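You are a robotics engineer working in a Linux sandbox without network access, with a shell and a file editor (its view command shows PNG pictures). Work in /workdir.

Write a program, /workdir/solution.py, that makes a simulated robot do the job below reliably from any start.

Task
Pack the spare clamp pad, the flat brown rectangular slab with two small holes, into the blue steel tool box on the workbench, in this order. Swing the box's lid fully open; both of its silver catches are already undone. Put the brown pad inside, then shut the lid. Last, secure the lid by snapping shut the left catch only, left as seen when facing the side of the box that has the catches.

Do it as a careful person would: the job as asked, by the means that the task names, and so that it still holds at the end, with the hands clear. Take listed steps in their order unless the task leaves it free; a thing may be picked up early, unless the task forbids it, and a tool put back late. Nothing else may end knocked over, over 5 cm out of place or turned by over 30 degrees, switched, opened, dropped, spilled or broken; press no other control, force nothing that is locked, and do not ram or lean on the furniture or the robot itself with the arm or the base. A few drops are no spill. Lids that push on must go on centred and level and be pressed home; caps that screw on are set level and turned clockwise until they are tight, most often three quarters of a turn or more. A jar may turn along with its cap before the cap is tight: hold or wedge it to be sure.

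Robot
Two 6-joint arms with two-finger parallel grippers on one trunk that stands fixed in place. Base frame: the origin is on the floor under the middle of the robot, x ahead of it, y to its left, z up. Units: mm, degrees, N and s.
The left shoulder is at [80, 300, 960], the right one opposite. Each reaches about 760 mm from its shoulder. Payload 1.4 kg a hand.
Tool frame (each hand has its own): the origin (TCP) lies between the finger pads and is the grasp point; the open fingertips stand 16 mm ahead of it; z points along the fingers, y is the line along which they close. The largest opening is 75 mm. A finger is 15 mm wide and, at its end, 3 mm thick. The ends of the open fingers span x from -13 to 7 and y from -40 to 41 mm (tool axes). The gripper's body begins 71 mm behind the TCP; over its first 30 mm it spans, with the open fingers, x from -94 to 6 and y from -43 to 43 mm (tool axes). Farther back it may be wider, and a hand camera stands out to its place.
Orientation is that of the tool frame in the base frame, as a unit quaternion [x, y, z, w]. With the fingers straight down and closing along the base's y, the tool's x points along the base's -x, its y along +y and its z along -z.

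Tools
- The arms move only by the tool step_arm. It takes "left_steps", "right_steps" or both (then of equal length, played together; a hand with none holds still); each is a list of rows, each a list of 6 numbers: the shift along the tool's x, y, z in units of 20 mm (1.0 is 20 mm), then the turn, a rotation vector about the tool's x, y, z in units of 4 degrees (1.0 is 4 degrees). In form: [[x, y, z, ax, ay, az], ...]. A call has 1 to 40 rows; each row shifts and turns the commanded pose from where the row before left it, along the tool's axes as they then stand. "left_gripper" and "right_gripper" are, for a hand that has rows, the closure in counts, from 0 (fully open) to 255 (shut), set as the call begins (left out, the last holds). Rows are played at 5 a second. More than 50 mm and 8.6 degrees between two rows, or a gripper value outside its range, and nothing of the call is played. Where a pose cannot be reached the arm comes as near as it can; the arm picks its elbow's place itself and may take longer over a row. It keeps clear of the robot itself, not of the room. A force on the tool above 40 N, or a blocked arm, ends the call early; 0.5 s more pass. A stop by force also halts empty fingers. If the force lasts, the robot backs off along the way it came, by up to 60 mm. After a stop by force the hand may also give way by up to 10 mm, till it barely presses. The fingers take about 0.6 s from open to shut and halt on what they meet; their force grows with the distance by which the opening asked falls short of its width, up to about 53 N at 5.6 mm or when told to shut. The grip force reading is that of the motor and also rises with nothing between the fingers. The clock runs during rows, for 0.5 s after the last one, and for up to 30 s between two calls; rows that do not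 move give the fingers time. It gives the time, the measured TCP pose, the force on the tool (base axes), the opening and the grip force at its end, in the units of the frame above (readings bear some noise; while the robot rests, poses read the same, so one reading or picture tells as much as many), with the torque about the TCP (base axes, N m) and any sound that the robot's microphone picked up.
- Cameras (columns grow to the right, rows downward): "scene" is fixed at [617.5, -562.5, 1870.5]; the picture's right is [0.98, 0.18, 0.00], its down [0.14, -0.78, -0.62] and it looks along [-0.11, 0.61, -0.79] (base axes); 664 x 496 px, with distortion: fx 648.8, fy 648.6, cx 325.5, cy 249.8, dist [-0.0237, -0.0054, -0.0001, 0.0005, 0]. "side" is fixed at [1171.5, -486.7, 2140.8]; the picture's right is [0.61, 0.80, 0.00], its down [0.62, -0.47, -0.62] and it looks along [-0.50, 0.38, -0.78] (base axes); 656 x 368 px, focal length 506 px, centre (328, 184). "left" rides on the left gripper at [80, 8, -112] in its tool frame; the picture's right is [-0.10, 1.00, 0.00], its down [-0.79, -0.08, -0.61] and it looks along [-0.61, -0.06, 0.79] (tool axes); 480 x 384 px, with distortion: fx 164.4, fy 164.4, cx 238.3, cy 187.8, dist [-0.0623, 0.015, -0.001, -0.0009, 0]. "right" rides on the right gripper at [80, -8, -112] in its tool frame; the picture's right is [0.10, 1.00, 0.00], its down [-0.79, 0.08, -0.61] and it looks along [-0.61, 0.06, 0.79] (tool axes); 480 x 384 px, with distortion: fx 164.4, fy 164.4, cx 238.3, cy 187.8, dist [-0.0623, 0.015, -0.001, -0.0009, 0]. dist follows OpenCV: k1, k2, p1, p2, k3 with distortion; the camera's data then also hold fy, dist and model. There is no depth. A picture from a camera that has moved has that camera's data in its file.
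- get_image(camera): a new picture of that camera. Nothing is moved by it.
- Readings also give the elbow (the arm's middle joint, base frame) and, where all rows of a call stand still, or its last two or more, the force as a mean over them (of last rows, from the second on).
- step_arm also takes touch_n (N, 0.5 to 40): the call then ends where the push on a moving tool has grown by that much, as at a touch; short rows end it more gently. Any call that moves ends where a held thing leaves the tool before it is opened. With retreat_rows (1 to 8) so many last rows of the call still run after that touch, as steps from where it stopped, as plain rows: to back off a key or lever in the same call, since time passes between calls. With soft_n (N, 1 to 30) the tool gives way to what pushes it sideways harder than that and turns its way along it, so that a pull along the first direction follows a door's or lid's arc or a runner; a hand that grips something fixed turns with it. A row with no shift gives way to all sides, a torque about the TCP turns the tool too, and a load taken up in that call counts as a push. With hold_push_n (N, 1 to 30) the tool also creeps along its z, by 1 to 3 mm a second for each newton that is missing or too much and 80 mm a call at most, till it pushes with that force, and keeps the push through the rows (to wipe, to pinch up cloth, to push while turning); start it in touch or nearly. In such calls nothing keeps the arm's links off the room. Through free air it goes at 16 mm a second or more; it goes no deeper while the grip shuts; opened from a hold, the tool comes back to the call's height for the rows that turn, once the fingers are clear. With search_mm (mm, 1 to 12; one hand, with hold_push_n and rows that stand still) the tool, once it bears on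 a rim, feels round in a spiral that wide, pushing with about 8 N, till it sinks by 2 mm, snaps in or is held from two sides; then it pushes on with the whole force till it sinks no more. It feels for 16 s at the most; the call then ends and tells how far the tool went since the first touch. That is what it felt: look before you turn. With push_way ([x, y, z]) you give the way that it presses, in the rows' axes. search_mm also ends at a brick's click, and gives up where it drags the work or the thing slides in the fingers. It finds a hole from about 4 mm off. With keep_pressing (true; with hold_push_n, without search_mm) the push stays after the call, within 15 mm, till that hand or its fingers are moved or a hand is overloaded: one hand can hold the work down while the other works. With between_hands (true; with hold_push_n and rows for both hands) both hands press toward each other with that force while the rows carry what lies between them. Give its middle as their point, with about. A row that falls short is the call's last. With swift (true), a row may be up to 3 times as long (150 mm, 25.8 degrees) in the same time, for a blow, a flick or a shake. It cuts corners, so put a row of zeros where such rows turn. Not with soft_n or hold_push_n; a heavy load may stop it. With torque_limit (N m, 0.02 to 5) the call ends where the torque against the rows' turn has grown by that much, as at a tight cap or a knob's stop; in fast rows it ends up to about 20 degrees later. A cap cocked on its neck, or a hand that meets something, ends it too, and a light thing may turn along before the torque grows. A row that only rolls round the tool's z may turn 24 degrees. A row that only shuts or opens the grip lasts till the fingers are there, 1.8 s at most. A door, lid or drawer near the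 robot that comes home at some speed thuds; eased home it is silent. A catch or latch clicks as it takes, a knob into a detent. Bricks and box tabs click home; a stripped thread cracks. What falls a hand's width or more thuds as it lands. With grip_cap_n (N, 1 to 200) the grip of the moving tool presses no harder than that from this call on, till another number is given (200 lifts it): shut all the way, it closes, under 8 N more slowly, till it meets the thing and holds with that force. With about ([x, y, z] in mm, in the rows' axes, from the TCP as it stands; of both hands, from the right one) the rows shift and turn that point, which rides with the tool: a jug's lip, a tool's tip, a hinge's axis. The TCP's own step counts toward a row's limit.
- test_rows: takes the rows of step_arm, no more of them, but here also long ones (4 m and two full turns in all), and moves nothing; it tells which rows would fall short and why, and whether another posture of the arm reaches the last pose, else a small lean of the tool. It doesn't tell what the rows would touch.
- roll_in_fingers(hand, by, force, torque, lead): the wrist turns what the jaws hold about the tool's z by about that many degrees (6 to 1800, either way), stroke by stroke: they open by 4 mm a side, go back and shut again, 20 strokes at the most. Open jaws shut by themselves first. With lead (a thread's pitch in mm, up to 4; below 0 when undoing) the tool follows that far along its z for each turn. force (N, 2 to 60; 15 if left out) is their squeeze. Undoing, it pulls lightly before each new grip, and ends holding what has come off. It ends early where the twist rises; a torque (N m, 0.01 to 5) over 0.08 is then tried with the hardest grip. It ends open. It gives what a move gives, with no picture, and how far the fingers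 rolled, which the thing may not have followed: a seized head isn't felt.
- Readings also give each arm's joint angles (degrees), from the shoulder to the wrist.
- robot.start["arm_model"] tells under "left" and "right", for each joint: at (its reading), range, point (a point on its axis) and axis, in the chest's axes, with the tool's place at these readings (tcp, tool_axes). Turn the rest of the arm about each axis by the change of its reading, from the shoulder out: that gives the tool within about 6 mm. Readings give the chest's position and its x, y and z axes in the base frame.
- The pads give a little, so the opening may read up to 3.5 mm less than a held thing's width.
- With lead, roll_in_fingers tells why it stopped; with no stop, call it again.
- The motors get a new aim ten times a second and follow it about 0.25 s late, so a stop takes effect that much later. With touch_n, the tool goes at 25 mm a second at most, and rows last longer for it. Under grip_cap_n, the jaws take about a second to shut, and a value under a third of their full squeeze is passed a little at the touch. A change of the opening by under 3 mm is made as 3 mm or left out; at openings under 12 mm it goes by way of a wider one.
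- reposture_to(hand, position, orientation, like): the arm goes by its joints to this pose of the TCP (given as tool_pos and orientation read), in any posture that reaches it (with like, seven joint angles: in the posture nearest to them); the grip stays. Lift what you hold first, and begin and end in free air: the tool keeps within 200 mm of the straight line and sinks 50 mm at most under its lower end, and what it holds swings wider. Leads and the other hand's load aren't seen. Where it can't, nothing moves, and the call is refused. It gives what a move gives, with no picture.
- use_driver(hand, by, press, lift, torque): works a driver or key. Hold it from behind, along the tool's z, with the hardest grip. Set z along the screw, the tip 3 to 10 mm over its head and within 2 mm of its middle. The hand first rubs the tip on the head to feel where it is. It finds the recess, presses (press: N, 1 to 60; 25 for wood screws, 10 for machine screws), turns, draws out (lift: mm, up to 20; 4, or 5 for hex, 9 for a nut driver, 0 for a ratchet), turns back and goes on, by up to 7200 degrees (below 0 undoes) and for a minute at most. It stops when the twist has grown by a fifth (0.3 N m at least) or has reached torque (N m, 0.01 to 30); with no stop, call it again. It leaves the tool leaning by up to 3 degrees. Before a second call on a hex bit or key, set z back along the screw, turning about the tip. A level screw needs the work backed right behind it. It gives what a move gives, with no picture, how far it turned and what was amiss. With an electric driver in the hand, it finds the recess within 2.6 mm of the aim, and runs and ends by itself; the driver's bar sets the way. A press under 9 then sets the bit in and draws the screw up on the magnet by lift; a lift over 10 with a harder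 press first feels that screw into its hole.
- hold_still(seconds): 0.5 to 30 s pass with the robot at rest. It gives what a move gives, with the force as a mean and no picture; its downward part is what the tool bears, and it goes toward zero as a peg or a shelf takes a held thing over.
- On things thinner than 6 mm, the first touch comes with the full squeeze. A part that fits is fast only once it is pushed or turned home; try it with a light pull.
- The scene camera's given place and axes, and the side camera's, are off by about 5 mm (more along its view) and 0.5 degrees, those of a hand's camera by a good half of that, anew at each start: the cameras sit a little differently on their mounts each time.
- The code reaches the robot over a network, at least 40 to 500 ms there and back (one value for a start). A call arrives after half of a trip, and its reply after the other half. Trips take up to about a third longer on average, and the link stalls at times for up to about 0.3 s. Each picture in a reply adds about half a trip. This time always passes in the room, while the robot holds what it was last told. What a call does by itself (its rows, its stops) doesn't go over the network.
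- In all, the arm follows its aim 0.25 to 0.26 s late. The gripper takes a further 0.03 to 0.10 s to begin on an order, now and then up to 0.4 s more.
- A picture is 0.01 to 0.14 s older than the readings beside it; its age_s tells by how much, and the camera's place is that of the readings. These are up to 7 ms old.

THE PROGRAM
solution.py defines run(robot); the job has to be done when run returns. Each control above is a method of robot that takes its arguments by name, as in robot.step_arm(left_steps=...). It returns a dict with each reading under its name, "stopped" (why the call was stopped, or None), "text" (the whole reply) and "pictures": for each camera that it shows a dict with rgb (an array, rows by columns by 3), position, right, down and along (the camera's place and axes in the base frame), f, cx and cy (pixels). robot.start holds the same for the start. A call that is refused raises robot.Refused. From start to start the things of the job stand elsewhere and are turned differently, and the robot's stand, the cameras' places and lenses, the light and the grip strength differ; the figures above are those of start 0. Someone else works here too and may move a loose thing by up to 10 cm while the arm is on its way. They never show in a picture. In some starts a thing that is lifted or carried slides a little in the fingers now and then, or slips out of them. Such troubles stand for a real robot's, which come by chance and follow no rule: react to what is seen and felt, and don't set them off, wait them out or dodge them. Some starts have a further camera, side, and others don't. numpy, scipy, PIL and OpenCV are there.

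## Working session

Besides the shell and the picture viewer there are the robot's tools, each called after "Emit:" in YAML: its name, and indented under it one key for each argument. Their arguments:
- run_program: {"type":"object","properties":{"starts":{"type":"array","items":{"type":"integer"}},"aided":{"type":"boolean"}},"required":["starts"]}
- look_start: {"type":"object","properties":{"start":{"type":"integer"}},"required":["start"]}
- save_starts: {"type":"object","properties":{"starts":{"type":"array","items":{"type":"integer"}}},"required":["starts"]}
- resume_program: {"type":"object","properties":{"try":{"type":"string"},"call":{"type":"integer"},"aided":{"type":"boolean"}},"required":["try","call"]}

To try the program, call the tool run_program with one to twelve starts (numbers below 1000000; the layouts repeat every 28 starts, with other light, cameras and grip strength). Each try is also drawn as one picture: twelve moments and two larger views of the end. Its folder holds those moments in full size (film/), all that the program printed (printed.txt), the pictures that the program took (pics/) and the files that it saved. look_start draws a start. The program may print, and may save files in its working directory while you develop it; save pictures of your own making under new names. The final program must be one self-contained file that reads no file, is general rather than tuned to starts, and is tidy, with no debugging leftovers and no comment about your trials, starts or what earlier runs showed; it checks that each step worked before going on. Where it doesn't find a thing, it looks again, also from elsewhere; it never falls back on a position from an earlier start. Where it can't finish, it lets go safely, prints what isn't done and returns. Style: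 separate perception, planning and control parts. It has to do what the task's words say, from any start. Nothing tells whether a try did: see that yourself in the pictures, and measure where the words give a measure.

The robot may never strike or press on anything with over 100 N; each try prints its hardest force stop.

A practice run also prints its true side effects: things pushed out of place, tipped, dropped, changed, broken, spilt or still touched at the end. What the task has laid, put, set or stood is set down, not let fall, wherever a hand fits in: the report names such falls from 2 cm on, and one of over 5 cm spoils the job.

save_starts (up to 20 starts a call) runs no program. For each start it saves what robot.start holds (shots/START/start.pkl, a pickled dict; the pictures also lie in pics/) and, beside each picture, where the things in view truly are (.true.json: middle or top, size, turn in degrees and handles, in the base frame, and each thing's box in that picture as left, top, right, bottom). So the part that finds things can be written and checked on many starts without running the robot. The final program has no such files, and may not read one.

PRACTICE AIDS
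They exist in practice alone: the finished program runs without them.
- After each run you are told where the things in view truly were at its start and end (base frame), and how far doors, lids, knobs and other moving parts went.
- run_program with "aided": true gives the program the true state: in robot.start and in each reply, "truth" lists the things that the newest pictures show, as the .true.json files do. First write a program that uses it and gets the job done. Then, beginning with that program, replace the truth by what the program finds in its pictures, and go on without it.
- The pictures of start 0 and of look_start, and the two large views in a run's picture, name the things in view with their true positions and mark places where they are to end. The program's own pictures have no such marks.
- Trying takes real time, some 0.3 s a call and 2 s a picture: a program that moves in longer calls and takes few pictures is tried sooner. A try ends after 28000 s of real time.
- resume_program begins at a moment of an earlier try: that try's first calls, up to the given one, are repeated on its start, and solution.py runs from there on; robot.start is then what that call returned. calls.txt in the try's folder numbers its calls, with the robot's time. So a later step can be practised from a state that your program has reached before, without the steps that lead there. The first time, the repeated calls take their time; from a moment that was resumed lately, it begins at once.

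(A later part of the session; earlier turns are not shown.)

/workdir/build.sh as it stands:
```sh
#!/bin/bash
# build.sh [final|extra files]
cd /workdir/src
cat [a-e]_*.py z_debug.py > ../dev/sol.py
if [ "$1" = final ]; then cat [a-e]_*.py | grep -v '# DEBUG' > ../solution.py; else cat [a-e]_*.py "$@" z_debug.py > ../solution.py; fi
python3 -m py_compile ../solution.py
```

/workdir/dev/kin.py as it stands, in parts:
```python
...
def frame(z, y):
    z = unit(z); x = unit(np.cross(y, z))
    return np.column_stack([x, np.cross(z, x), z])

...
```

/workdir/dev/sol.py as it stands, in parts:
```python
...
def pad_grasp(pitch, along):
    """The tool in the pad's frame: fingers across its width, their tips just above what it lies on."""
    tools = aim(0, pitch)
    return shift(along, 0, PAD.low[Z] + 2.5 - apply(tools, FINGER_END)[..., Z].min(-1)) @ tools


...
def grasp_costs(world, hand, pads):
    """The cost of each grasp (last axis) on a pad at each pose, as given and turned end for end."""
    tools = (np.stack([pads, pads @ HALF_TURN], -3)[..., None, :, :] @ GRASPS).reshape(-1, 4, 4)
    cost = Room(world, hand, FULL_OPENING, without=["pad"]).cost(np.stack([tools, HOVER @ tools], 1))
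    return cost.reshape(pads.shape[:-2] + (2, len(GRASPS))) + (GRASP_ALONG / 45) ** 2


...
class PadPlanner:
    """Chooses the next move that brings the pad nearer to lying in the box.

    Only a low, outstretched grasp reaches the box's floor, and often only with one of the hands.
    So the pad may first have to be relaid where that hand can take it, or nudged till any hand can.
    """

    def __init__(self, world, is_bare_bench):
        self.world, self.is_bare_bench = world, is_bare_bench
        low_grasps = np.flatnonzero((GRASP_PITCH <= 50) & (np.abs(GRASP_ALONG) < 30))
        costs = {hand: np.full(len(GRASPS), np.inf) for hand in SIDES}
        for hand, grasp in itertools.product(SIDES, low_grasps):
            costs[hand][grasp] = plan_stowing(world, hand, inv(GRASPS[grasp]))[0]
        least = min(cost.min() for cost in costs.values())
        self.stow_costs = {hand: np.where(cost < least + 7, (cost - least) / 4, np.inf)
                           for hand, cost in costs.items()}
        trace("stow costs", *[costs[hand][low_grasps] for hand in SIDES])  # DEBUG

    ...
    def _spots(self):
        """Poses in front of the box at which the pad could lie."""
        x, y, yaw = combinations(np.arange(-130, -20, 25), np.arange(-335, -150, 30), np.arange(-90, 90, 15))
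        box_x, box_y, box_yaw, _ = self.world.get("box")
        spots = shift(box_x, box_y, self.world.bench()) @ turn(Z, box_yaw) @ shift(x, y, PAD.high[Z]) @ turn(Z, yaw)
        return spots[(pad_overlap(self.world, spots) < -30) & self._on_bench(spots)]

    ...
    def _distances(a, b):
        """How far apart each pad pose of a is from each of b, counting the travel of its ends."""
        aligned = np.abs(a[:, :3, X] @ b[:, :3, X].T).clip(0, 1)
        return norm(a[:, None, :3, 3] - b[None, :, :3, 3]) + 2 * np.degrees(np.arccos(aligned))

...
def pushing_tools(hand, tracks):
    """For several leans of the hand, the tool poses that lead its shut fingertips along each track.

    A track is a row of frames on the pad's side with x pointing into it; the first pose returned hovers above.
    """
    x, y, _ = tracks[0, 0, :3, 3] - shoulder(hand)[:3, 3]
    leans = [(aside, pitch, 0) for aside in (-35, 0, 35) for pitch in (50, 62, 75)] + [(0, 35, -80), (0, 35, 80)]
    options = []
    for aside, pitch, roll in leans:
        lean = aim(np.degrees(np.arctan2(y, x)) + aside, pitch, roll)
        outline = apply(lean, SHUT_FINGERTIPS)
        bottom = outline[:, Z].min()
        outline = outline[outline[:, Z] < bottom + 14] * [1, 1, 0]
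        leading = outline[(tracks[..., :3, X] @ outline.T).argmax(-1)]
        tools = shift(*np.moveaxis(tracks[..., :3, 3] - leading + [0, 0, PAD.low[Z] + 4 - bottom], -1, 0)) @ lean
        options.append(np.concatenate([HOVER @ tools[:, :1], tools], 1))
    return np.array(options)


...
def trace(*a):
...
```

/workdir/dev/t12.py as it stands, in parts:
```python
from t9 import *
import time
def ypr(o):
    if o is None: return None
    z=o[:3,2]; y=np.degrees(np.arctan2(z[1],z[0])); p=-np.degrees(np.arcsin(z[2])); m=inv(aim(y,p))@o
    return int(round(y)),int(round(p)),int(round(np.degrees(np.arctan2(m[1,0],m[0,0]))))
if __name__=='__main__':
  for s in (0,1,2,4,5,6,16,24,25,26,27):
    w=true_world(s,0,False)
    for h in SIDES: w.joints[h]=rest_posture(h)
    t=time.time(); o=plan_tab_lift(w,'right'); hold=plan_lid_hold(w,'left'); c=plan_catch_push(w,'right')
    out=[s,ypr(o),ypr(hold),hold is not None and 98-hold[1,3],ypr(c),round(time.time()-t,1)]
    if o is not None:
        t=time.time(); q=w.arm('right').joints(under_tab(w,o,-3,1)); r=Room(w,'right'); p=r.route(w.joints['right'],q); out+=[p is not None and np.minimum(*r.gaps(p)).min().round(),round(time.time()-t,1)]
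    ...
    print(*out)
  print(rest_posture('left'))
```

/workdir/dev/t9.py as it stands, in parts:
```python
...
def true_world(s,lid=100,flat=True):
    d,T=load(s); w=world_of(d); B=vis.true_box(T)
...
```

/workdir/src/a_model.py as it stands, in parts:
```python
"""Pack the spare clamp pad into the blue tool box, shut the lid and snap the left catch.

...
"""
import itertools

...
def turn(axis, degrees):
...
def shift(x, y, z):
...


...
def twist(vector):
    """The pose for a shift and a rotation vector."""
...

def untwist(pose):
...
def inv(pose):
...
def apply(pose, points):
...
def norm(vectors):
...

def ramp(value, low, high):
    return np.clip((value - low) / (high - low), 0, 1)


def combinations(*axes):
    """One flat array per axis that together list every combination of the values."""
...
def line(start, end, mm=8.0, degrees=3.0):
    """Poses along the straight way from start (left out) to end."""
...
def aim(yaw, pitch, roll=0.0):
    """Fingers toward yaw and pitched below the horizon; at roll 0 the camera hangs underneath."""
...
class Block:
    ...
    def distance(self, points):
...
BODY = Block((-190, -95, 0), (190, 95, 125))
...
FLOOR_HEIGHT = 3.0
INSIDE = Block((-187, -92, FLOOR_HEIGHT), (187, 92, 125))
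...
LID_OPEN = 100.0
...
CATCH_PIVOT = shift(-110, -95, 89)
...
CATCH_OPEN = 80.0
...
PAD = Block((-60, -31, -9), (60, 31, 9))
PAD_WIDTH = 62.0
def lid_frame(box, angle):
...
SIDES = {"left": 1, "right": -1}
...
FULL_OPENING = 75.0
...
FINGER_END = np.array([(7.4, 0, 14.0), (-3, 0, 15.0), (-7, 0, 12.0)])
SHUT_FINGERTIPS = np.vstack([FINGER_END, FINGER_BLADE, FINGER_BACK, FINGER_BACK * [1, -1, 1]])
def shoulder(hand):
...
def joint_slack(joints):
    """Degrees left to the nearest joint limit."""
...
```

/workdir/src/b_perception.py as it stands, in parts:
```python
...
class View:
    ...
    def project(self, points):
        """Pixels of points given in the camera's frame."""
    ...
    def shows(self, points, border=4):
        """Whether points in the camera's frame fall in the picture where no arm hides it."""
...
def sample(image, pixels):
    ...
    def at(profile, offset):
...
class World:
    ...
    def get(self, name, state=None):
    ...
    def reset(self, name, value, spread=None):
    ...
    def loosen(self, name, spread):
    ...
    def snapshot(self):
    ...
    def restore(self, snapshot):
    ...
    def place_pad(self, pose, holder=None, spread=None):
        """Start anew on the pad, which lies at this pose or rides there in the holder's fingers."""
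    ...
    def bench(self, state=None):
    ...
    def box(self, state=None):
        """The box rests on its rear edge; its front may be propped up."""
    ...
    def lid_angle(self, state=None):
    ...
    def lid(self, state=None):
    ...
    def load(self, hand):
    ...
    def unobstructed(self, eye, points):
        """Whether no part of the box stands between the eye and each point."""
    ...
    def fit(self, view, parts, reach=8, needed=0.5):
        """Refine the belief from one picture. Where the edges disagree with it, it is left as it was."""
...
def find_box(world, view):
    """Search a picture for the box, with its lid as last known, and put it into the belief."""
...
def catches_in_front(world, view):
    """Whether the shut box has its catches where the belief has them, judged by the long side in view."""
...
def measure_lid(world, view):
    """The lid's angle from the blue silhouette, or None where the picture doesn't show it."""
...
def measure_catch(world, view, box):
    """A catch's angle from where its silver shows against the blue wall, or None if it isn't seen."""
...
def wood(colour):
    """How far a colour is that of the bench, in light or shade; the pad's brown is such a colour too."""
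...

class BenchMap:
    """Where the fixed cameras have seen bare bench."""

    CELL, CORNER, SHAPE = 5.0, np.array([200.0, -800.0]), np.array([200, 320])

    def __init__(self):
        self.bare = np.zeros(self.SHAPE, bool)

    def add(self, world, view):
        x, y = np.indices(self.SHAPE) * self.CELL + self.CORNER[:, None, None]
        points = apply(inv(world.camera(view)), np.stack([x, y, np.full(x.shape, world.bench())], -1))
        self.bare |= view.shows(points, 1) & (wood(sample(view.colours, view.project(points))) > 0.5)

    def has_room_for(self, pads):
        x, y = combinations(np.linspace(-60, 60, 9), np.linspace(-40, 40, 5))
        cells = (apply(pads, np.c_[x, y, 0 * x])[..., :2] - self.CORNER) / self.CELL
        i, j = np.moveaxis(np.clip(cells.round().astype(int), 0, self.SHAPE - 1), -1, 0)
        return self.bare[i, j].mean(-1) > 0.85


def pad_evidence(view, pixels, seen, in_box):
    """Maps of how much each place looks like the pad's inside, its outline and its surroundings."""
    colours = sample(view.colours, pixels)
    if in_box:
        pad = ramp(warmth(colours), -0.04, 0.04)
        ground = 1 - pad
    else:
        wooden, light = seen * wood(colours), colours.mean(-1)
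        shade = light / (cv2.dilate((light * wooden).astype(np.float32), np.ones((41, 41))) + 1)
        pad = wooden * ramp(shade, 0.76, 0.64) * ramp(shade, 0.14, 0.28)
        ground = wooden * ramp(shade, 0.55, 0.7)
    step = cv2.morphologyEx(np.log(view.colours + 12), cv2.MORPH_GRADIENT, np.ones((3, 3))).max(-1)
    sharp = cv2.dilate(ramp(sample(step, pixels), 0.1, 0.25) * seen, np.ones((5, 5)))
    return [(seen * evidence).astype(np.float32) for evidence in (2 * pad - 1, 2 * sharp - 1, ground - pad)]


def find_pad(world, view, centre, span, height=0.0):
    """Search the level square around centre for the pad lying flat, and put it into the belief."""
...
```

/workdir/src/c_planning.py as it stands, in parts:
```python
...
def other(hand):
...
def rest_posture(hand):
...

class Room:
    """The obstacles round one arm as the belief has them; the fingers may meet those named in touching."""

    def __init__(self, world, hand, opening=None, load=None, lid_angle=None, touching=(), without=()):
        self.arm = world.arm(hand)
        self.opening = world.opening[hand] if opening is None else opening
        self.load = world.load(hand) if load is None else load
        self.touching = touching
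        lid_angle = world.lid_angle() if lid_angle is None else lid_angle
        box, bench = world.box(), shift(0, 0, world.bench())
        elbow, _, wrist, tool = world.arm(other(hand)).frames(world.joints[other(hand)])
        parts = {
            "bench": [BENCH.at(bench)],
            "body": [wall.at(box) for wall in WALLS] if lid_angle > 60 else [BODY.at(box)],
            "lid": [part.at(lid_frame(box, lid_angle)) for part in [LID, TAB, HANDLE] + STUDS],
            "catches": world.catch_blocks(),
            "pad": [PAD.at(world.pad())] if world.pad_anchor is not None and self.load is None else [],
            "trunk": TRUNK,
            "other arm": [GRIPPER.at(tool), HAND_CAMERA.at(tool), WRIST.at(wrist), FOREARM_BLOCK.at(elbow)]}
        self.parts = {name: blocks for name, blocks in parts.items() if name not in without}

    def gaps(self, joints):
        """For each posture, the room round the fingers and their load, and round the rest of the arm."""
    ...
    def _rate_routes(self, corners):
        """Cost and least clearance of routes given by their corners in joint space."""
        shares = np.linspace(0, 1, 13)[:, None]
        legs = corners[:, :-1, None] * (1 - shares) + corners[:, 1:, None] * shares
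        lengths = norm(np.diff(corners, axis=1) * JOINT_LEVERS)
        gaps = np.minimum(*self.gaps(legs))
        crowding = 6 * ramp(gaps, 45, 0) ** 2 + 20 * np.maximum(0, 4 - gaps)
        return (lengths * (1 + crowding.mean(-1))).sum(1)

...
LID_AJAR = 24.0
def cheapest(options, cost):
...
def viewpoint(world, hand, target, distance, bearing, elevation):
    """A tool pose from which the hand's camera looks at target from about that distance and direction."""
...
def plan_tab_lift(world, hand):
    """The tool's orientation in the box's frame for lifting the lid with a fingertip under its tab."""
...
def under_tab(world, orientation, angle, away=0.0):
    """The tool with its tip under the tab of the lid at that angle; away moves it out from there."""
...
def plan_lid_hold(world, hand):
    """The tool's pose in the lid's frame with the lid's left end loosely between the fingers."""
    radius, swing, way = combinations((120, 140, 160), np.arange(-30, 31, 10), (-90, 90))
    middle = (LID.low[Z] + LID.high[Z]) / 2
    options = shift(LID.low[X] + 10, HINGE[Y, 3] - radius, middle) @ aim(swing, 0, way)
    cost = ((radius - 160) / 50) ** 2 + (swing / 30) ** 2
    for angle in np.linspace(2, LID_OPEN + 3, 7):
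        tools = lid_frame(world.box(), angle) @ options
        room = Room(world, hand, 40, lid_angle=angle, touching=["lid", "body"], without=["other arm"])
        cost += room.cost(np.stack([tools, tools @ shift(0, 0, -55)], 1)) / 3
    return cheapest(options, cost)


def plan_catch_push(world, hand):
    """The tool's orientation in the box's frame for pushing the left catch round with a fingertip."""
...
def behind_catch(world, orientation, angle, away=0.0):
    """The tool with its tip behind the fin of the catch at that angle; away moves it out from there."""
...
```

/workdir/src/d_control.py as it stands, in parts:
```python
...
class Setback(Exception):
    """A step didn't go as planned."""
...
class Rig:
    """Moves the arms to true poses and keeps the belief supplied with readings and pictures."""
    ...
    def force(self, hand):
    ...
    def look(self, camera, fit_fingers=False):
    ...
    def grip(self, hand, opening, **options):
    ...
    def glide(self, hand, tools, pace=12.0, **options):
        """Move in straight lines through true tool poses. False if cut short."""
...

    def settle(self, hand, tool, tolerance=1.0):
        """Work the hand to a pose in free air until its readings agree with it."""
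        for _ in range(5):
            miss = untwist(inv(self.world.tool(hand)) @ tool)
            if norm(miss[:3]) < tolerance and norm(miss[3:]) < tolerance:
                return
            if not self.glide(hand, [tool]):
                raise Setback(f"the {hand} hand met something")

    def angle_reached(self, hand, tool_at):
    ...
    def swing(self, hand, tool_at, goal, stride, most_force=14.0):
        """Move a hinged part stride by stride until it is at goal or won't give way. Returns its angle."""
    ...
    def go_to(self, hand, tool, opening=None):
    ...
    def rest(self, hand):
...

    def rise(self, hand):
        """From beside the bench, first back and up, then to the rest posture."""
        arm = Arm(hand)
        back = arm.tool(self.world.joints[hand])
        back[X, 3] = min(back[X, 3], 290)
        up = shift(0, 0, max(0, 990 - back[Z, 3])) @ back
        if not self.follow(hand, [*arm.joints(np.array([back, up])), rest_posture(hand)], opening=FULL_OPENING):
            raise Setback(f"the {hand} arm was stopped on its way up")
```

View /workdir/view/z.png

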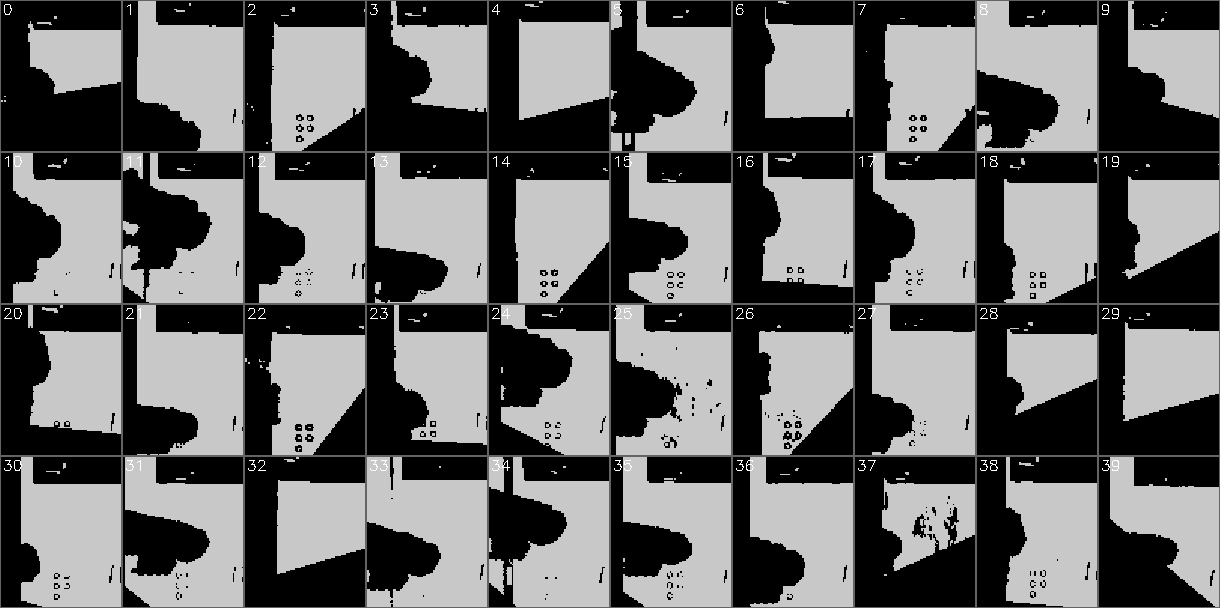

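```bash
cd /workdir; python3 - <<'E'
p='/workdir/src/b_perception.py'; s=open(p).read()
a=s.index('class BenchMap:'); b=s.index('def pad_evidence')
s=s[:a]+'''class ClutterMap:
    """Where pictures have shown something other than bare wood at the bench's height."""

    CELL, CORNER, SHAPE = 5.0, np.array([200.0, -800.0]), np.array([200, 320])

    def __init__(self):
        self.seen, self.bare = np.zeros((2, *self.SHAPE), bool)

    def add(self, world, view):
        x, y = np.indices(self.SHAPE) * self.CELL + self.CORNER[:, None, None]
        camera, ground = world.camera(view), np.stack([x, y, np.full(x.shape, world.bench())], -1)
        points = apply(inv(camera), ground)
        seen = view.shows(points, 1) & world.unobstructed(camera[:3, 3], ground)
        self.seen |= seen
        self.bare |= seen & (wood(sample(view.colours, view.project(points))) > 0.3)

    def share_under(self, pads):
        """How much of the bench under and beside each pad pose is taken."""
        x, y = combinations(np.linspace(-66, 66, 12), np.linspace(-50, 50, 9))
        cells = (apply(pads, np.c_[x, y, 0 * x])[..., :2] - self.CORNER) / self.CELL
        i, j = np.moveaxis(np.clip(cells.round().astype(int), 0, self.SHAPE - 1), -1, 0)
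        return (self.seen & ~self.bare)[i, j].mean(-1)


'''+s[b:]
open(p,'w').write(s)

p='/workdir/src/c_planning.py'; s=open(p).read()
s=s.replace('''class Room:
''','''def above(arm, tools, degrees=5.0):
    """The tools raised almost straight up by leaning the arm back at its shoulder."""
    return arm.tool(arm.joints(tools) - [0, degrees, 0, 0, 0, 0])


def bench_edge(world):
    """The bench is known to reach at least as near to the robot as the box that stands on it."""
    return BODY.at(world.box()).corners()[:, X].min()


class Room:
''')
s=s.replace('''        self.touching = touching
''','''        self.touching, self.edge = touching, bench_edge(world)
''')
s=s.replace('''        """Cost and least clearance of routes given by their corners in joint space."""''','''        """The cost of routes given by their corners in joint space. A load should stay over the bench."""''')
s=s.replace('''        return (lengths * (1 + crowding.mean(-1))).sum(1)''','''        if self.load is not None:
            crowding += 10 * ramp((self.arm.tool(legs) @ self.load)[..., X, 3] - self.edge, 45, 0)
        return (lengths * (1 + crowding.mean(-1))).sum(1)''')
open(p,'w').write(s)
E
cat > src/c_planning2.py <<'E'


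# ======================================================================================
# Planning: getting the pad into the box
# ======================================================================================

HALF_TURN = turn(Z, 180)
GENTLE_STOW = 13.0

# tool is given in the pad's frame. goal is a pad pose to relay it to, or the tool poses of a nudge in its frame.
Move = collections.namedtuple("Move", "kind hand tool goal")


def pad_grasp(pitch, along):
    """The tool in the pad's frame: fingers across its width, their tips just above what it lies on."""
    tools = aim(0, pitch)
    return shift(along, 0, PAD.low[Z] + 2.5 - apply(tools, FINGER_END)[..., Z].min(-1)) @ tools


GRASP_PITCH, GRASP_ALONG = combinations((43, 50, 60, 75, 90, 105, 116), (-42, -22, 0, 22, 40))
GRASPS = pad_grasp(GRASP_PITCH, GRASP_ALONG)


def pad_overlap(world, pads):
    """How far the pad reaches under the box; negative where it lies clear of it."""
    corners = apply(inv(world.box()) @ pads, PAD.corners())
    return np.minimum.reduce([corners[..., Y].max(-1) - BODY.low[Y], BODY.high[Y] - corners[..., Y].min(-1),
                              corners[..., X].max(-1) - BODY.low[X], BODY.high[X] - corners[..., X].min(-1)])


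def pad_is_pinned(world):
    """Whether the box's front is propped up on the pad."""
    return world.get("box")[3] > 2.5 and pad_overlap(world, world.pad()) > -5


def plan_stowing(world, hand, load):
    """The tool pose for laying the held pad on the box's floor as flat as the arm allows, and its cost.

    The cost is how far the pad's middle then has left to sink, plus penalties for a cramped arm.
    """
    room, random = Room(world, hand, FULL_OPENING, load, without=["other arm", "trunk"]), np.random.default_rng(0)
    low, high = np.array([-150, -50, -180, -35, -35]), np.array([150, 50, 180, 35, 35])

    def rate(options, checked):
        x, y, yaw, pitch, roll = options.T
        pads = turn(Z, yaw) @ turn(Y, pitch) @ turn(X, roll)
        extent = np.abs(pads[:, :3, :3]) @ PAD.high
        tools = world.box() @ shift(x, y, FLOOR_HEIGHT + extent[:, Z]) @ pads @ inv(load)
        joints = room.arm.joints(tools)
        wall_gap = (INSIDE.high[:2] - np.abs(options[:, :2]) - extent[:, :2]).min(1)
        cost = (extent[:, Z] - PAD.high[Z] + 6 * np.maximum(0, 5 - joint_slack(joints))
                + 0.08 * np.maximum(0, 20 - wall_gap) ** 2)
        best = np.argsort(cost)[:checked]
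        tips, arm = room.gaps(joints[best])
        cost = cost[best] + 5 * np.maximum(0, -tips) + 0.03 * np.maximum(0, 22 - arm) ** 2 + 5 * np.maximum(0, 7 - arm)
        return options[best[np.argsort(cost)]], tools[best[cost.argmin()]], cost.min()

    options = random.uniform(low, high, (20000, 5))
    options[:, 3:] *= random.uniform(0, 1, (len(options), 1))
    options, tool, cost = rate(options, 1000)
    for spread in 0.8 ** np.arange(10):
        children = np.repeat(options[:20], 12, 0) + spread * random.normal(0, (12, 8, 10, 5, 5), (20 * 12, 5))
        options, tool, cost = rate(np.vstack([options[:20], np.clip(children, low, high)]), 200)
    return tool, cost


class PadPlanner:
    """Chooses the next move that brings the pad nearer to lying in the box.

    Only a low, outstretched grasp reaches the box's floor, and often only with one of the hands.
    So the pad may first have to be relaid where that hand can take it, or nudged till any hand can.
    """

    def __init__(self, world, clutter):
        self.world, self.clutter = world, clutter
        costs = {hand: np.full(len(GRASPS), np.inf) for hand in SIDES}
        for hand, grasp in itertools.product(SIDES, np.flatnonzero(GRASP_PITCH <= 50)):
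            costs[hand][grasp] = plan_stowing(world, hand, inv(GRASPS[grasp]))[1]
        self.allowed_cost = max(GENTLE_STOW, min(cost.min() for cost in costs.values()) + 5)
        self.stow_costs = {hand: np.where(cost < self.allowed_cost, cost / 3, np.inf) for hand, cost in costs.items()}
        trace("stow costs", *[costs[hand][:10].round() for hand in SIDES])  # DEBUG

    def _final_costs(self, pads):
        return np.min([(self._grasp_costs(hand, pads) + self.stow_costs[hand]).min((-1, -2)) for hand in SIDES], 0)

    def _grasp_costs(self, hand, pads):
        """The cost of each grasp (last axis) on a pad at each pose, as given and turned end for end."""
        tools = np.stack([pads, pads @ HALF_TURN], -3)[..., None, :, :] @ GRASPS
        room = Room(self.world, hand, FULL_OPENING, without=["pad", "other arm"])
        return room.cost(tools.reshape(-1, 1, 4, 4)).reshape(tools.shape[:-2]) + (GRASP_ALONG / 45) ** 2

    def _spots(self):
        """Poses in front of the box at which the pad could lie."""
        x, y, yaw = combinations(np.arange(-145, 146, 22), np.arange(-335, -150, 25), np.arange(-90, 90, 15))
        box_x, box_y, box_yaw, _ = self.world.get("box")
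        spots = shift(box_x, box_y, self.world.bench()) @ turn(Z, box_yaw) @ shift(x, y, PAD.high[Z]) @ turn(Z, yaw)
        return spots[(pad_overlap(self.world, spots) < -30) & (spots[:, X, 3] < bench_edge(self.world) + 160)]

    @staticmethod
    def _distances(a, b):
        """How far apart each pad pose of a is from each of b, counting the travel of its ends."""
        aligned = np.abs(a[:, :3, X] @ b[:, :3, X].T).clip(0, 1)
        return norm(a[:, None, :3, 3] - b[None, :, :3, 3]) + 2 * np.degrees(np.arccos(aligned))

    def next_move(self):
        """A move of the kind "stow", "relay" or "nudge", or None."""
        pad = self.world.pad()
        either_way = np.array([np.eye(4), HALF_TURN])[:, None] @ GRASPS
        here = {hand: self._grasp_costs(hand, pad) for hand in SIDES}
        hand = min(SIDES, key=lambda name: (here[name] + self.stow_costs[name]).min())
        grasp = cheapest(either_way.reshape(-1, 4, 4), (here[hand] + self.stow_costs[hand]).ravel())
        if grasp is not None:
            return Move("stow", hand, grasp, None)
        spots = self._spots()
        crowding = 12 * self.clutter.share_under(spots)
        finals = self._final_costs(spots) + crowding
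        trace("spots", len(spots), np.isfinite(finals).sum())  # DEBUG
        if not np.isfinite(finals).any():
            return None

        def remoteness(pads):
            return (self._distances(pads, spots) / 100 + finals).min(1)

        nearer = np.isfinite(finals) | (remoteness(spots) < remoteness(pad[None]) - 0.2)
        worth = np.minimum(finals, 6 + crowding + remoteness(spots)) + self._distances(pad[None], spots)[0] / 300
        moves = []
        for hand in (name for name in SIDES if np.isfinite(here[name]).any()):
            cost = here[hand][:, None, None] + self._grasp_costs(hand, spots[nearer]) + worth[nearer, None, None]
            way, spot, way_there, grasp = np.unravel_index(cost.argmin(), cost.shape)
            if np.isfinite(cost.min()):
                goal = spots[nearer][spot] @ turn(Z, 180 * (way + way_there))
                moves.append((cost.min(), Move("relay", hand, either_way[way, grasp], goal)))
        moves = moves or self._nudges(pad, remoteness)
        return min(moves, key=lambda move: move[0])[1] if moves else None

    def _pushes(self, pad):
        """Frames on the pad's sides with x pointing in, each with the pad's poses while it is pushed there.

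        Pushed square to a side, the pad turns about a fixed point: a pinned corner, if it has one.
        """
        gyration, pinned = 36.0, pad_is_pinned(self.world)
        pin = PAD.corners()[apply(inv(self.world.box()) @ pad, PAD.corners())[:, Y].argmax()] * [1, 1, 0]
        contacts = [(PAD.high[Y], side, offset) for side in (90, 270) for offset in (-48, -28, -10, 10, 28, 48)]
        contacts += [(PAD.high[X], side, offset) for side in (0, 180) for offset in (-20, -6, 6, 20)]
        for (half, side, offset), length in itertools.product(contacts, (14, 24, 38, 55, 75)):
            face = turn(Z, side) @ shift(-half, offset, 0)
            centre = pin if pinned else apply(turn(Z, side), (0, -gyration ** 2 / offset, 0))
            ahead, lever, _ = apply(inv(face), centre)
            if abs(lever) > 40:
                turns = np.sign(lever) * np.degrees(np.linspace(0, length, 4) / np.hypot(ahead, lever))
                yield face, pad @ shift(*centre) @ turn(Z, turns) @ shift(*-centre)

    def _nudges(self, pad, remoteness):
        """For each hand the best push with its shut fingertips."""
        faces, poses = map(np.array, zip(*self._pushes(pad)))
        outcomes = poses[:, -1]
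        tracks = np.concatenate([pad @ faces[:, None] @ shift(-9, 0, 0), poses @ faces[:, None]], 1)
        fine = ((pad_overlap(self.world, poses).max(1) < max(0, pad_overlap(self.world, pad) + 1))
                & (outcomes[:, X, 3] > min(pad[X, 3], bench_edge(self.world) + 35)))
        graspable = np.min([self._grasp_costs(hand, outcomes).min((-1, -2)) for hand in SIDES], 0)
        worth = np.minimum(self._final_costs(outcomes), 1 + np.minimum(graspable, 6) + remoteness(outcomes))
        worth = np.where(fine, worth + 12 * self.clutter.share_under(outcomes), np.inf)
        moves = []
        for hand in SIDES:
            tools = pushing_tools(hand, tracks)
            room = Room(self.world, hand, 0, without=["pad", "other arm"])
            cost = room.cost(tools.reshape(-1, *tools.shape[2:])[:, [0, -1]]).reshape(tools.shape[:2]) + worth
            if np.isfinite(cost).any():
                best = inv(pad) @ tools[np.unravel_index(cost.argmin(), cost.shape)]
                self.expected = {**getattr(self, "expected", {}), hand: outcomes[cost.min(0).argmin()]}  # DEBUG
                moves.append((cost.min(), Move("nudge", hand, best[0], best[1:])))
        return moves


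def pushing_tools(hand, tracks):
    """For several leans of the hand, the tool poses that lead its shut fingertips along each track.

    A track is a row of frames on the pad's side with x pointing into it.
    """
    x, y, _ = tracks[0, 0, :3, 3] - shoulder(hand)[:3, 3]
    leans = [(aside, pitch, 0) for aside in (-35, 0, 35) for pitch in (50, 62, 75)] + [(0, 35, -80), (0, 35, 80)]
    options = []
    for aside, pitch, roll in leans:
        lean = aim(np.degrees(np.arctan2(y, x)) + aside, pitch, roll)
        outline = apply(lean, SHUT_FINGERTIPS)
        bottom = outline[:, Z].min()
        outline = outline[outline[:, Z] < bottom + 14] * [1, 1, 0]
        leading = outline[(tracks[..., :3, X] @ outline.T).argmax(-1)]
        places = tracks[..., :3, 3] - leading + [0, 0, PAD.low[Z] + 4 - bottom]
        options.append(shift(*np.moveaxis(places, -1, 0)) @ lean)
    return np.array(options)
E
sed -i 's/^import itertools$/import collections\nimport itertools/' src/a_model.py
cat > dev/t13.py <<'E'
from t12 import *
def show(P): return (*(P[:2,3]).round().astype(int).tolist(),int((np.degrees(np.arctan2(P[1,0],P[0,0]))+90)%180-90))
def simulate(w,pl):
    out=[]
    for k in range(6):
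        m=pl.next_move()
        if m is None: out+=['NONE']; break
        out+=['>',m[0],m[1][0]]
        if m[0]!='nudge':
            g=np.argmin(np.minimum(np.abs(GRASPS-m.tool).sum((1,2)),np.abs(HALF_TURN@GRASPS-m.tool).sum((1,2)))); out+=[GRASP_PITCH[g],GRASP_ALONG[g]]
        if m[0]=='stow': break
        w.place_pad(m.goal if m[0]=='relay' else pl.expected[m.hand])
        out+=[show(w.pad())]
    return out
if __name__=='__main__':
  cache={}
  for s in map(int,sys.argv[1:]):
    w=true_world(s,100,False); t=time.time()
    for h in SIDES: w.joints[h]=rest_posture(h)
    key=tuple((w.get('box')/5).round()); c=''
    if key not in cache: cache[key]=PadPlanner(w,ClutterMap()); c=' '.join(LINES[-1].split('costs')[1].replace('.','').split())
    pl=cache[key]; pl.world=w; t1=time.time()-t
    print(s,show(w.pad()),*simulate(w,pl),'|',c,round(t1),round(time.time()-t),flush=True)
E
./build.sh; cd dev; (python3 t13.py $(seq 0 13) > /tmp/a.txt 2>&1 & python3 t13.py $(seq 14 27) > /tmp/b.txt 2>&1; wait); cat /tmp/a.txt /tmp/b.txt
```

```text
0 (582, -142, -1) > stow r 43 22 | [ 3 3 3 3 3 10 10 11 11 11] [14 13 12 11 11 25 18 18 18 19] 11 11
1 (559, 79, -28) > nudge r (625, 57, -9) > stow l 43 0 | [0 0 0 0 0 0 0 0 0 0] [174 180 184 193 171 136 176 180 181 182] 12 13
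2 (483, -219, -89) > relay r 50 0 (510, -94, -45) > stow l 50 0 | [0 0 0 0 0 0 0 0 0 0] [ 70 95 94 101 61 74 75 79 56 40] 12 13
3 (622, -179, 44) > stow r 43 0 |  0 0
4 (530, 130, 52) > stow l 43 -22 | [0 0 0 0 0 0 0 0 0 0] [ 85 172 171 174 177 95 172 172 176 176] 11 11
5 (495, -129, -58) > stow r 43 40 | [0 0 0 0 0 0 0 0 0 0] [ 8 8 8 8 8 15 15 15 15 16] 10 10
6 (567, -161, 47) > relay r 43 -42 (555, -217, 44) > stow r 43 22 | [24 28 26 19 18 26 33 32 26 25] [32 25 21 19 20 44 27 26 31 27] 12 13
7 (587, -255, -9) > stow r 43 0 |  0 0
8 (608, -66, 21) > relay r 50 0 (510, -69, 0) > stow l 50 0 |  0 1
9 (518, -153, 67) > stow r 43 0 |  0 0
10 (520, -228, -62) > stow r 43 0 |  0 0
11 (613, -180, 71) > stow r 43 0 |  0 0
12 (540, -194, 88) > stow r 43 0 |  0 0
13 (606, -76, 6) > relay r 50 0 (510, -69, 0) > stow l 50 0 |  0 1
14 (479, -203, 56) > stow r 43 0 | [0 0 0 0 0 0 0 0 0 0] [ 8 8 8 8 8 15 15 15 15 16] 10 10
15 (614, -207, 29) > stow r 43 0 | [ 3 3 3 3 3 10 10 11 11 11] [14 13 12 11 11 25 18 18 18 19] 11 11
16 (458, -248, -51) > stow r 43 0 | [0 0 0 0 0 1 1 1 1 1] [0 0 0 0 0 6 6 6 6 7] 13 13
17 (518, -171, -70) > stow r 43 40 |  0 0
18 (562, -209, -4) > relay r 50 0 (510, -94, -15) > stow l 50 0 | [0 0 0 0 0 0 0 0 0 0] [ 70 95 94 101 61 74 75 79 56 40] 13 14
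19 (513, -162, 56) > stow r 43 0 |  0 0
20 (466, -232, -41) > stow r 43 0 |  0 0
21 (539, -179, 71) > relay r 50 0 (510, -94, -45) > stow l 50 0 |  0 1
22 (526, -224, 34) > stow r 43 0 |  0 0
23 (581, -38, -2) > relay r 50 22 (510, -69, 0) > stow l 50 0 |  0 1
24 (539, -120, 16) > nudge r (554, -132, 32) > nudge r (600, -140, 72) > stow r 43 -22 | [ 6 6 6 5 5 13 13 13 13 12] [ 8 8 8 8 8 15 15 16 16 17] 11 13
25 (656, -113, 23) > relay r 50 -22 (560, -144, -45) > stow l 43 -22 | [ 9 8 8 8 9 16 15 15 15 16] [ 89 82 99 108 69 84 80 82 81 45] 9 10
26 (608, -248, 16) > stow r 43 0 | [25 27 25 24 23 26 35 71 31 28] [0 0 0 0 0 5 5 5 5 5] 4 4
27 (563, -167, -71) > nudge r (541, -121, -57) > stow l 43 0 | [0 0 0 0 0 0 0 0 0 0] [42 24 21 21 20 29 29 27 26 26] 4 5
```

```bash
cd /workdir; python3 - <<'E'
p='/workdir/src/d_control.py'; s=open(p).read()
s=s.replace('''    def settle(self, hand, tool, tolerance=1.0):
        """Work the hand to a pose in free air until its readings agree with it."""
        for _ in range(5):
            miss = untwist(inv(self.world.tool(hand)) @ tool)
            if norm(miss[:3]) < tolerance and norm(miss[3:]) < tolerance:
                return
            if not self.glide(hand, [tool]):
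                raise Setback(f"the {hand} hand met something")
''','''    def settle(self, hand, tool, tolerance=2.0):
        """Work the hand to a pose in free air until its readings agree with it."""
        for _ in range(3):
            if separation(self.world.tool(hand), tool) < tolerance:
                return
            if not self.glide(hand, [tool]):
                raise Setback(f"the {hand} hand was stopped")

    def push_to(self, hand, tool, stride=20.0, most_force=12.0):
        """Work the hand toward a pose against a resistance. Returns how far it stays short of it."""
        for _ in range(4 + int(2 * separation(self.world.tool(hand), tool) / stride)):
            if separation(self.world.tool(hand), tool) < 4 or norm(self.force(hand)) > most_force:
                break
            if not self.glide(hand, line(self.world.tool(hand), tool, stride, 10)[:1], 8, bearing=True):
                break
        return separation(self.world.tool(hand), tool)

    def relax(self, hand):
        """Take the strain off a hand where it stands."""
        self.glide(hand, [self.world.tool(hand)])
''')
s=s.replace('''    def rise(self, hand):''','''    def back_off(self, hand):
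        """Ease a hand off whatever it may touch, by the way that leaves the most room."""
        self.relax(hand)
        self.glide(hand, [way_out(self.world, hand)])

    def rise(self, hand):''')
open(p,'w').write(s)
p='/workdir/src/a_model.py'; s=open(p).read()
s=s.replace('''def ramp(value''','''def separation(a, b):
    """How far apart two poses are, a degree counting as a millimetre."""
    way = untwist(inv(a) @ b)
    return max(norm(way[:3]), norm(way[3:]))


def ramp(value''')
open(p,'w').write(s)
p='/workdir/src/c_planning.py'; s=open(p).read()
s=s.replace('''        return None


# ======''','''        return None


def way_out(world, hand):
    """A tool pose a short way off, up or back, that leads away from what is near the hand."""
    room, tool = Room(world, hand), world.tool(hand)
    ends = np.array([above(room.arm, tool), tool @ shift(0, 0, -50), above(room.arm, tool @ shift(0, 0, -35), 4)])
    paths = room.arm.joints(np.array([[tool @ twist(share * untwist(inv(tool) @ end)) for share in (0.3, 0.6, 1)]
                                      for end in ends]))
    return ends[(np.minimum(*room.gaps(paths)).clip(max=15) + joint_slack(paths).clip(max=0)).sum(1).argmax()]


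# ======''',1)
s=s.replace("np.linspace(2, LID_OPEN + 3, 7)","np.linspace(LID_AJAR - 8, LID_OPEN + 3, 6)")
open(p,'w').write(s)
E
cat > src/e_job.py <<'E'


# ======================================================================================
# The job
# ======================================================================================

class Lookout:
    """Keeps the belief up to date, and looks from elsewhere when a picture doesn't show a thing."""

    def __init__(self, rig):
        self.rig, self.world, self.clutter = rig, rig.world, ClutterMap()

    def fixed_views(self):
        for camera in self.rig.fixed_cameras:
            yield self.rig.look(camera)

    def hand_views(self, hand, target, elevations, distance=330):
        x, y, _ = target - shoulder(hand)[:3, 3]
        for elevation in elevations:
            tool = viewpoint(self.world, hand, target, distance, np.degrees(np.arctan2(y, x)), elevation)
            if tool is not None and self.world.pad_holder != hand:
                self.rig.go_to(hand, tool, FULL_OPENING)
                yield self.rig.look(hand)

    def all_views(self, *targets, elevations=(50, 30)):
        """Pictures from the fixed cameras, with the arms out of the way, and then from each hand."""
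        for hand in SIDES:
            if self.world.pad_holder != hand:
                self.rig.rest(hand)
        yield from self.fixed_views()
        for hand in sorted(SIDES, key=lambda name: norm(targets[0] - shoulder(name)[:3, 3])):
            for target in targets:
                yield from self.hand_views(hand, target, elevations)
            if self.world.pad_holder != hand:
                self.rig.rest(hand)

    def sight_box(self, hand, reach=16, fit_fingers=False):
        """Refine where a hand is relative to the box."""
        return self.world.fit(self.rig.look(hand, fit_fingers), ("box", "lid"), reach)

    def survey(self):
        """Find the box, and let each hand learn its own errors by seeing the box from two places."""
        rig, world = self.rig, self.world
        for hand in SIDES:
            rig.rise(hand)
        view = next((view for view in map(rig.look, rig.fixed_cameras + list(SIDES)) if find_box(world, view)), None)
        if view is None:
            raise Setback("no camera shows the tool box")
        if not catches_in_front(world, view):
            world.reset("box", world.get("box") * [1, 1, 1, 0] + [0, 0, 180, 0])
            world.fit(view, ("box", "lid"), reach=16)
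        self.clutter.add(world, view)
        find_pad(world, view, world.box()[:3, 3], 520)
        for hand in SIDES:
            sightings = [self.sight_box(hand, 26, fit_fingers=True)]
            for bearing, elevation in (55, 20), (30, 35), (70, 30):
                tool = viewpoint(world, hand, apply(world.box(), (-100, 0, 80)), 380, -SIDES[hand] * bearing, elevation)
                if tool is not None and sum(sightings) < 2:
                    rig.go_to(hand, tool)
                    sightings.append(self.sight_box(hand, 16 if any(sightings) else 40, fit_fingers=True))
            if not any(sightings):
                raise Setback(f"the {hand} hand's camera doesn't show the tool box")

    def check_lid(self):
        """Measure the box's place and the lid's angle afresh."""
        world = self.world
        world.loosen("box", [4, 4, 1.5, 1.5])
        for view in self.all_views(apply(world.box(), (-100, 0, 125)), elevations=(20, 40)):
            kept, angle = world.snapshot(), measure_lid(world, view)
            world.reset("lid", world.lid_angle() if angle is None else angle, [4])
            if world.fit(view, ("box", "lid"), reach=10, needed=0.6) or find_box(world, view):
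                self.clutter.add(world, view)
                return world.lid_angle()
            world.restore(kept)
        raise Setback("no camera shows the lid")

    def spot_pad(self, view):
        """Whether a picture shows the pad where it was, anywhere else on the bench, or in the box."""
        world, centre = self.world, self.world.box()[:3, 3]
        if world.pad_anchor is not None:
            world.loosen("pad", [3, 3, 0, 0, 0, 2])
            if world.fit(view, ("pad",), reach=10 if view.camera in SIDES else 4, needed=0.65):
                return True
        return find_pad(world, view, centre, 520) or find_pad(world, view, centre, 220, FLOOR_HEIGHT)

    def locate_pad(self):
        box = self.world.box()
        places = [apply(box, place) for place in ((-110, -230, 0), (-60, 0, 0), (0, -350, 0))]
        if not any(map(self.spot_pad, itertools.chain(self.fixed_views(), self.all_views(*places)))):
            raise Setback("no camera shows the pad")

    def check_catch(self, views):
        """The left catch's angle in the first of the pictures that shows it."""
        for view in views:
            angle = measure_catch(self.world, view, self.world.box()) if self.world.fit(view, ("box", "lid")) else None
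            if angle is not None:
                self.world.catch = max(angle, 0)
                return angle
        raise Setback("no camera shows the left catch")


class BoxWork:
    """Works the lid and the catch.

    Near shut, the hand in front of the box carries the lid on a fingertip under its tab.
    Farther open, the other hand leads it with the lid's end lying loosely between its fingers.
    """

    BACK = shift(0, 0, -55)
    WIDE, LOOSE = 58, 39

    def __init__(self, rig, lookout):
        self.rig, self.world, self.lookout = rig, rig.world, lookout
        self.front, self.rear = sorted(SIDES, key=lambda hand: (inv(self.world.box()) @ shoulder(hand))[Y, 3])
        self.tab_orientation = self.hold = None

    def _plan(self):
        self.tab_orientation = plan_tab_lift(self.world, self.front)
        self.hold = plan_lid_hold(self.world, self.rear)
        if self.tab_orientation is None or self.hold is None:
            raise Setback("the lid is out of reach")

    def _under_tab(self, angle, away=0.0):
        return under_tab(self.world, self.tab_orientation, angle, away)

    def _holding(self, angle):
        return lid_frame(self.world.box(), angle) @ self.hold

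    def _lift_tab(self, goal):
        rig, hand = self.rig, self.front
        below = self.world.lid_angle() - 3
        rig.go_to(hand, self._under_tab(below, 1), 0)
        self.lookout.sight_box(hand, 10)
        below = self.world.lid_angle() - 3
        rig.settle(hand, self._under_tab(below, 1))
        rig.settle(hand, self._under_tab(below))
        return rig.swing(hand, self._under_tab, goal, 7)

    def _leave_tab(self, angle):
        self.rig.glide(self.front, [self._under_tab(angle), self._under_tab(angle, 1)])

    def _take_lid(self):
        rig, world, hand = self.rig, self.world, self.rear
        rig.go_to(hand, world.lid() @ self.hold @ self.BACK, self.WIDE)
        if not self.lookout.sight_box(hand):
            raise Setback("the lid doesn't stand where it should")
        rig.settle(hand, world.lid() @ self.hold @ self.BACK, 3)
        rig.glide(hand, [world.lid() @ self.hold])
        if separation(world.tool(hand), world.lid() @ self.hold) > 10:
            raise Setback("the fingers didn't get round the lid")
        rig.grip(hand, self.LOOSE)

    def _leave_lid(self):
        rig, hand = self.rig, self.rear
        rig.relax(hand)
        rig.grip(hand, self.WIDE)
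        rig.glide(hand, [self.world.lid() @ self.hold @ self.BACK])

    def open_lid(self):
        rig, world = self.rig, self.world
        self._plan()
        if world.lid_angle() < LID_AJAR:
            world.reset("lid", self._lift_tab(LID_AJAR), [2])
            self._take_lid()
            rig.glide(self.front, [self._under_tab(LID_AJAR / 2)])
            self._leave_tab(-2)
        else:
            self._take_lid()
        rig.swing(self.rear, self._holding, LID_OPEN - 8, 13)
        world.reset("lid", min(LID_OPEN, rig.swing(self.rear, self._holding, LID_OPEN + 2, 4)), [2])
        self._leave_lid()
        if self.lookout.check_lid() < LID_OPEN - 3:
            raise Setback("the lid isn't fully open")

    def shut_lid(self):
        rig, world = self.rig, self.world
        self._plan()
        if world.lid_angle() > LID_AJAR:
            self._take_lid()
            world.reset("lid", rig.swing(self.rear, self._holding, LID_AJAR - 2, 12), [2])
            self._lift_tab(world.lid_angle() + 1)
            self._leave_lid()
            rig.swing(self.front, self._under_tab, 6, 6)
            rig.glide(self.front, [self._under_tab(-4)], pace=2.5)
            self._leave_tab(-4)
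            world.reset("lid", 0, [1])
        if self.lookout.check_lid() > 1.5:
            raise Setback("the lid isn't shut")
        world.reset("lid", 0)

    def latch(self):
        rig, world, hand = self.rig, self.world, self.front
        orientation = plan_catch_push(world, hand)
        if orientation is None:
            raise Setback("the left catch is out of reach")

        def behind(angle, away=0.0):
            return behind_catch(world, orientation, angle, away)

        start = CATCH_OPEN + 12
        rig.go_to(hand, behind(start, 1), 0)
        self.lookout.sight_box(hand, 10)
        rig.settle(hand, behind(start, 1))
        rig.settle(hand, behind(start))
        rig.swing(hand, behind, -10, 10, most_force=11)
        rig.glide(hand, [behind(15)])
        rig.glide(hand, [behind(15, 1)])
        pivot = (world.box() @ CATCH_PIVOT)[:3, 3]
        if self.lookout.check_catch(itertools.chain([rig.look(hand)], self.lookout.all_views(pivot))) > 8:
            raise Setback("the left catch hasn't snapped shut")


class PadWork:
    """Brings the pad into the open box."""

    def __init__(self, rig, lookout):
        self.rig, self.world, self.lookout = rig, rig.world, lookout
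        self.planner = self.planned_box = self.taken_from = None

    def stow(self):
        world = self.world
        self.lookout.locate_pad()
        for _ in range(12):
            if INSIDE.at(world.box()).distance(world.pad()[:3, 3]) == 0:
                return
            move = self._next_move()
            trace("MOVE", move.kind, move.hand, move.tool, "pad", world.pad())  # DEBUG
            if not self._approach(move):
                continue
            if move.kind == "nudge":
                self._nudge(move)
            else:
                self._grasp(move.hand)
                if pad_is_pinned(world):
                    self._draw_out(move.hand)
                elif move.kind == "relay":
                    self._relay(move.hand, move.goal)
                else:
                    self._lay_in_box(move.hand)
        raise Setback("the pad hasn't got into the box")

    def _next_move(self):
        if self.planner is None or separation(self.planned_box, self.world.box()) > 5:
            self.planner, self.planned_box = PadPlanner(self.world, self.lookout.clutter), self.world.box()
        move = self.planner.next_move()
        if move is None:
            raise Setback("the pad is out of reach")
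        return move

    def _find_again(self, hand):
        if not self.lookout.spot_pad(self.rig.look(hand)):
            self.lookout.locate_pad()

    def _approach(self, move):
        """Come down on the pad in stages, looking each time. False if it no longer lies where it did."""
        rig, world, hand = self.rig, self.world, move.hand
        planned = world.pad()
        rig.rest(other(hand))
        rig.go_to(hand, above(world.arm(hand), planned @ move.tool, 8), 0 if move.kind == "nudge" else FULL_OPENING)
        for degrees in 4, 0:
            hover = world.tool(hand)
            self._find_again(hand)
            if separation(planned, world.pad()) > 12 or separation(hover, world.tool(hand)) > 30:
                return False
            rig.settle(hand, above(world.arm(hand), world.pad() @ move.tool, 4), 2.5)
        rig.glide(hand, [world.pad() @ move.tool], 8)
        if separation(world.tool(hand), world.pad() @ move.tool) > 3.5:
            rig.glide(hand, [world.pad() @ move.tool], 8)
        if separation(world.tool(hand), world.pad() @ move.tool) > 9:
            raise Setback("the fingers didn't get down beside the pad")
        return True

    def _nudge(self, move):
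        rig, world, hand = self.rig, self.world, move.hand
        for tool in world.pad() @ move.goal:
            rig.push_to(hand, tool)
        rig.relax(hand)
        rig.glide(hand, [above(world.arm(hand), world.tool(hand), 9)])
        self._find_again(hand)

    def _holds_pad(self, hand):
        return abs(self.world.opening[hand] - PAD_WIDTH + 1.5) < 4

    def _grasp(self, hand):
        world = self.world
        self.rig.grip(hand, 0)
        if not self._holds_pad(hand):
            self.rig.grip(hand, FULL_OPENING)
            raise Setback("the fingers didn't close on the pad's width")
        self.taken_from = world.pad()
        world.place_pad(world.tool(hand) @ squared_up(inv(world.tool(hand)) @ world.pad()), hand, [3, 0.7, 3, 1, 3, 1])

    def _check_load(self, hand):
        """See how the pad sits in the fingers now, since it may have slid."""
        if not self._holds_pad(hand):
            raise Setback("the pad has slipped out of the fingers")
        self.world.loosen("pad", [6, 0.3, 6, 0.5, 8, 0.5])
        any(self.world.fit(self.rig.look(camera), ("pad",), reach)
            for camera, reach in ((hand, 26), (self.rig.fixed_cameras[0], 6)))

    def _lift(self, hand):
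        self.rig.glide(hand, [above(self.world.arm(hand), self.world.tool(hand), 7)])
        self._check_load(hand)

    def _lower_and_release(self, hand, tool):
        rig, world = self.rig, self.world
        rig.settle(hand, above(world.arm(hand), tool, 3), 3)
        for _ in range(3):
            rig.glide(hand, [shift(0, 0, -4) @ tool], 6, bearing=True)
            if (world.tool(hand) - tool)[Z, 3] < 2:
                break
        if (world.tool(hand) - tool)[Z, 3] > 8:
            raise Setback("the pad didn't come down")
        self._release(hand)

    def _release(self, hand):
        rig, world = self.rig, self.world
        rig.grip(hand, FULL_OPENING)
        world.place_pad(laid_flat(world, world.pad()))
        rig.glide(hand, [above(world.arm(hand), world.tool(hand), 9)])

    def _draw_out(self, hand):
        """Slide the pad out from under the box, let go of it and see where the box has come to rest."""
        rig, world = self.rig, self.world
        outward = -world.box()[:3, Y] * [1, 1, 0] * (pad_overlap(world, world.pad()) + 30)
        rig.push_to(hand, shift(*outward) @ world.tool(hand))
        rig.relax(hand)
        self._release(hand)
        world.reset("box", world.get("box") * [1, 1, 1, 0], [6, 6, 2, 3])
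        self.lookout.check_lid()
        self.lookout.locate_pad()

    def _relay(self, hand, spot):
        world = self.world
        self._lift(hand)
        tool = spot @ inv(world.load(hand))
        self.rig.go_to(hand, above(world.arm(hand), tool, 6))
        self._lower_and_release(hand, tool)
        self._find_again(hand)

    def _lay_in_box(self, hand):
        rig, world = self.rig, self.world
        self._lift(hand)
        for degrees in 22, 6:
            tool, cost = plan_stowing(world, hand, world.load(hand))
            trace("stowing", cost, inv(world.box()) @ tool @ world.load(hand))  # DEBUG
            if cost > self.planner.allowed_cost + 8:
                raise Setback("the pad sits too far askew in the fingers")
            rig.go_to(hand, above(world.arm(hand), tool, degrees))
            if degrees > 10:
                self._check_load(hand)
        self._lower_and_release(hand, tool)
        self._find_again(hand)

    def put_back(self):
        """Lay a pad that is still held where it was taken from; forget one that is lost."""
        rig, world, hand = self.rig, self.world, self.world.pad_holder
        if hand and self._holds_pad(hand):
            tool = self.taken_from @ inv(world.load(hand))
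            rig.go_to(hand, above(world.arm(hand), tool, 6))
            self._lower_and_release(hand, tool)
        world.pad_holder = None
        if hand and world.opening[hand] < PAD_WIDTH:
            world.pad_anchor = None


def attempt(step, recover, tries=4):
    """Run a step until it succeeds, recovering after each setback. Returns the last setback, or None."""
    for _ in range(tries):
        try:
            return step()
        except Setback as setback:
            last = setback
            trace("SETBACK", setback)  # DEBUG
            print("Setback:", setback)
            recover()
    return last


def run(robot):
    rig = Rig(robot)
    lookout = Lookout(rig)
    pad_work = PadWork(rig, lookout)

    def recover():
        for action in (lambda: [rig.back_off(hand) for hand in SIDES], pad_work.put_back, lookout.check_lid):
            try:
                action()
            except Setback as setback:
                print("While backing off:", setback)

    steps = [("find the tool box", lookout.survey),
             ("open the lid", lambda: BoxWork(rig, lookout).open_lid()),
             ("put the pad inside", pad_work.stow),
             ("shut the lid", lambda: BoxWork(rig, lookout).shut_lid()),
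             ("snap the left catch", lambda: BoxWork(rig, lookout).latch()),
             ("take the hands away", lambda: [rig.rest(hand) for hand in SIDES] and None)]
    for index, (_, step) in enumerate(steps):
        trace("STEP", _)  # DEBUG
        setback = attempt(step, recover if index else lambda: None, 2)
        if setback:
            print(f"Not done, because {setback}:", ", ".join(name for name, _ in steps[index:]))
            return
    print("Done.")
E
./build.sh
```

```text
(no output)
```

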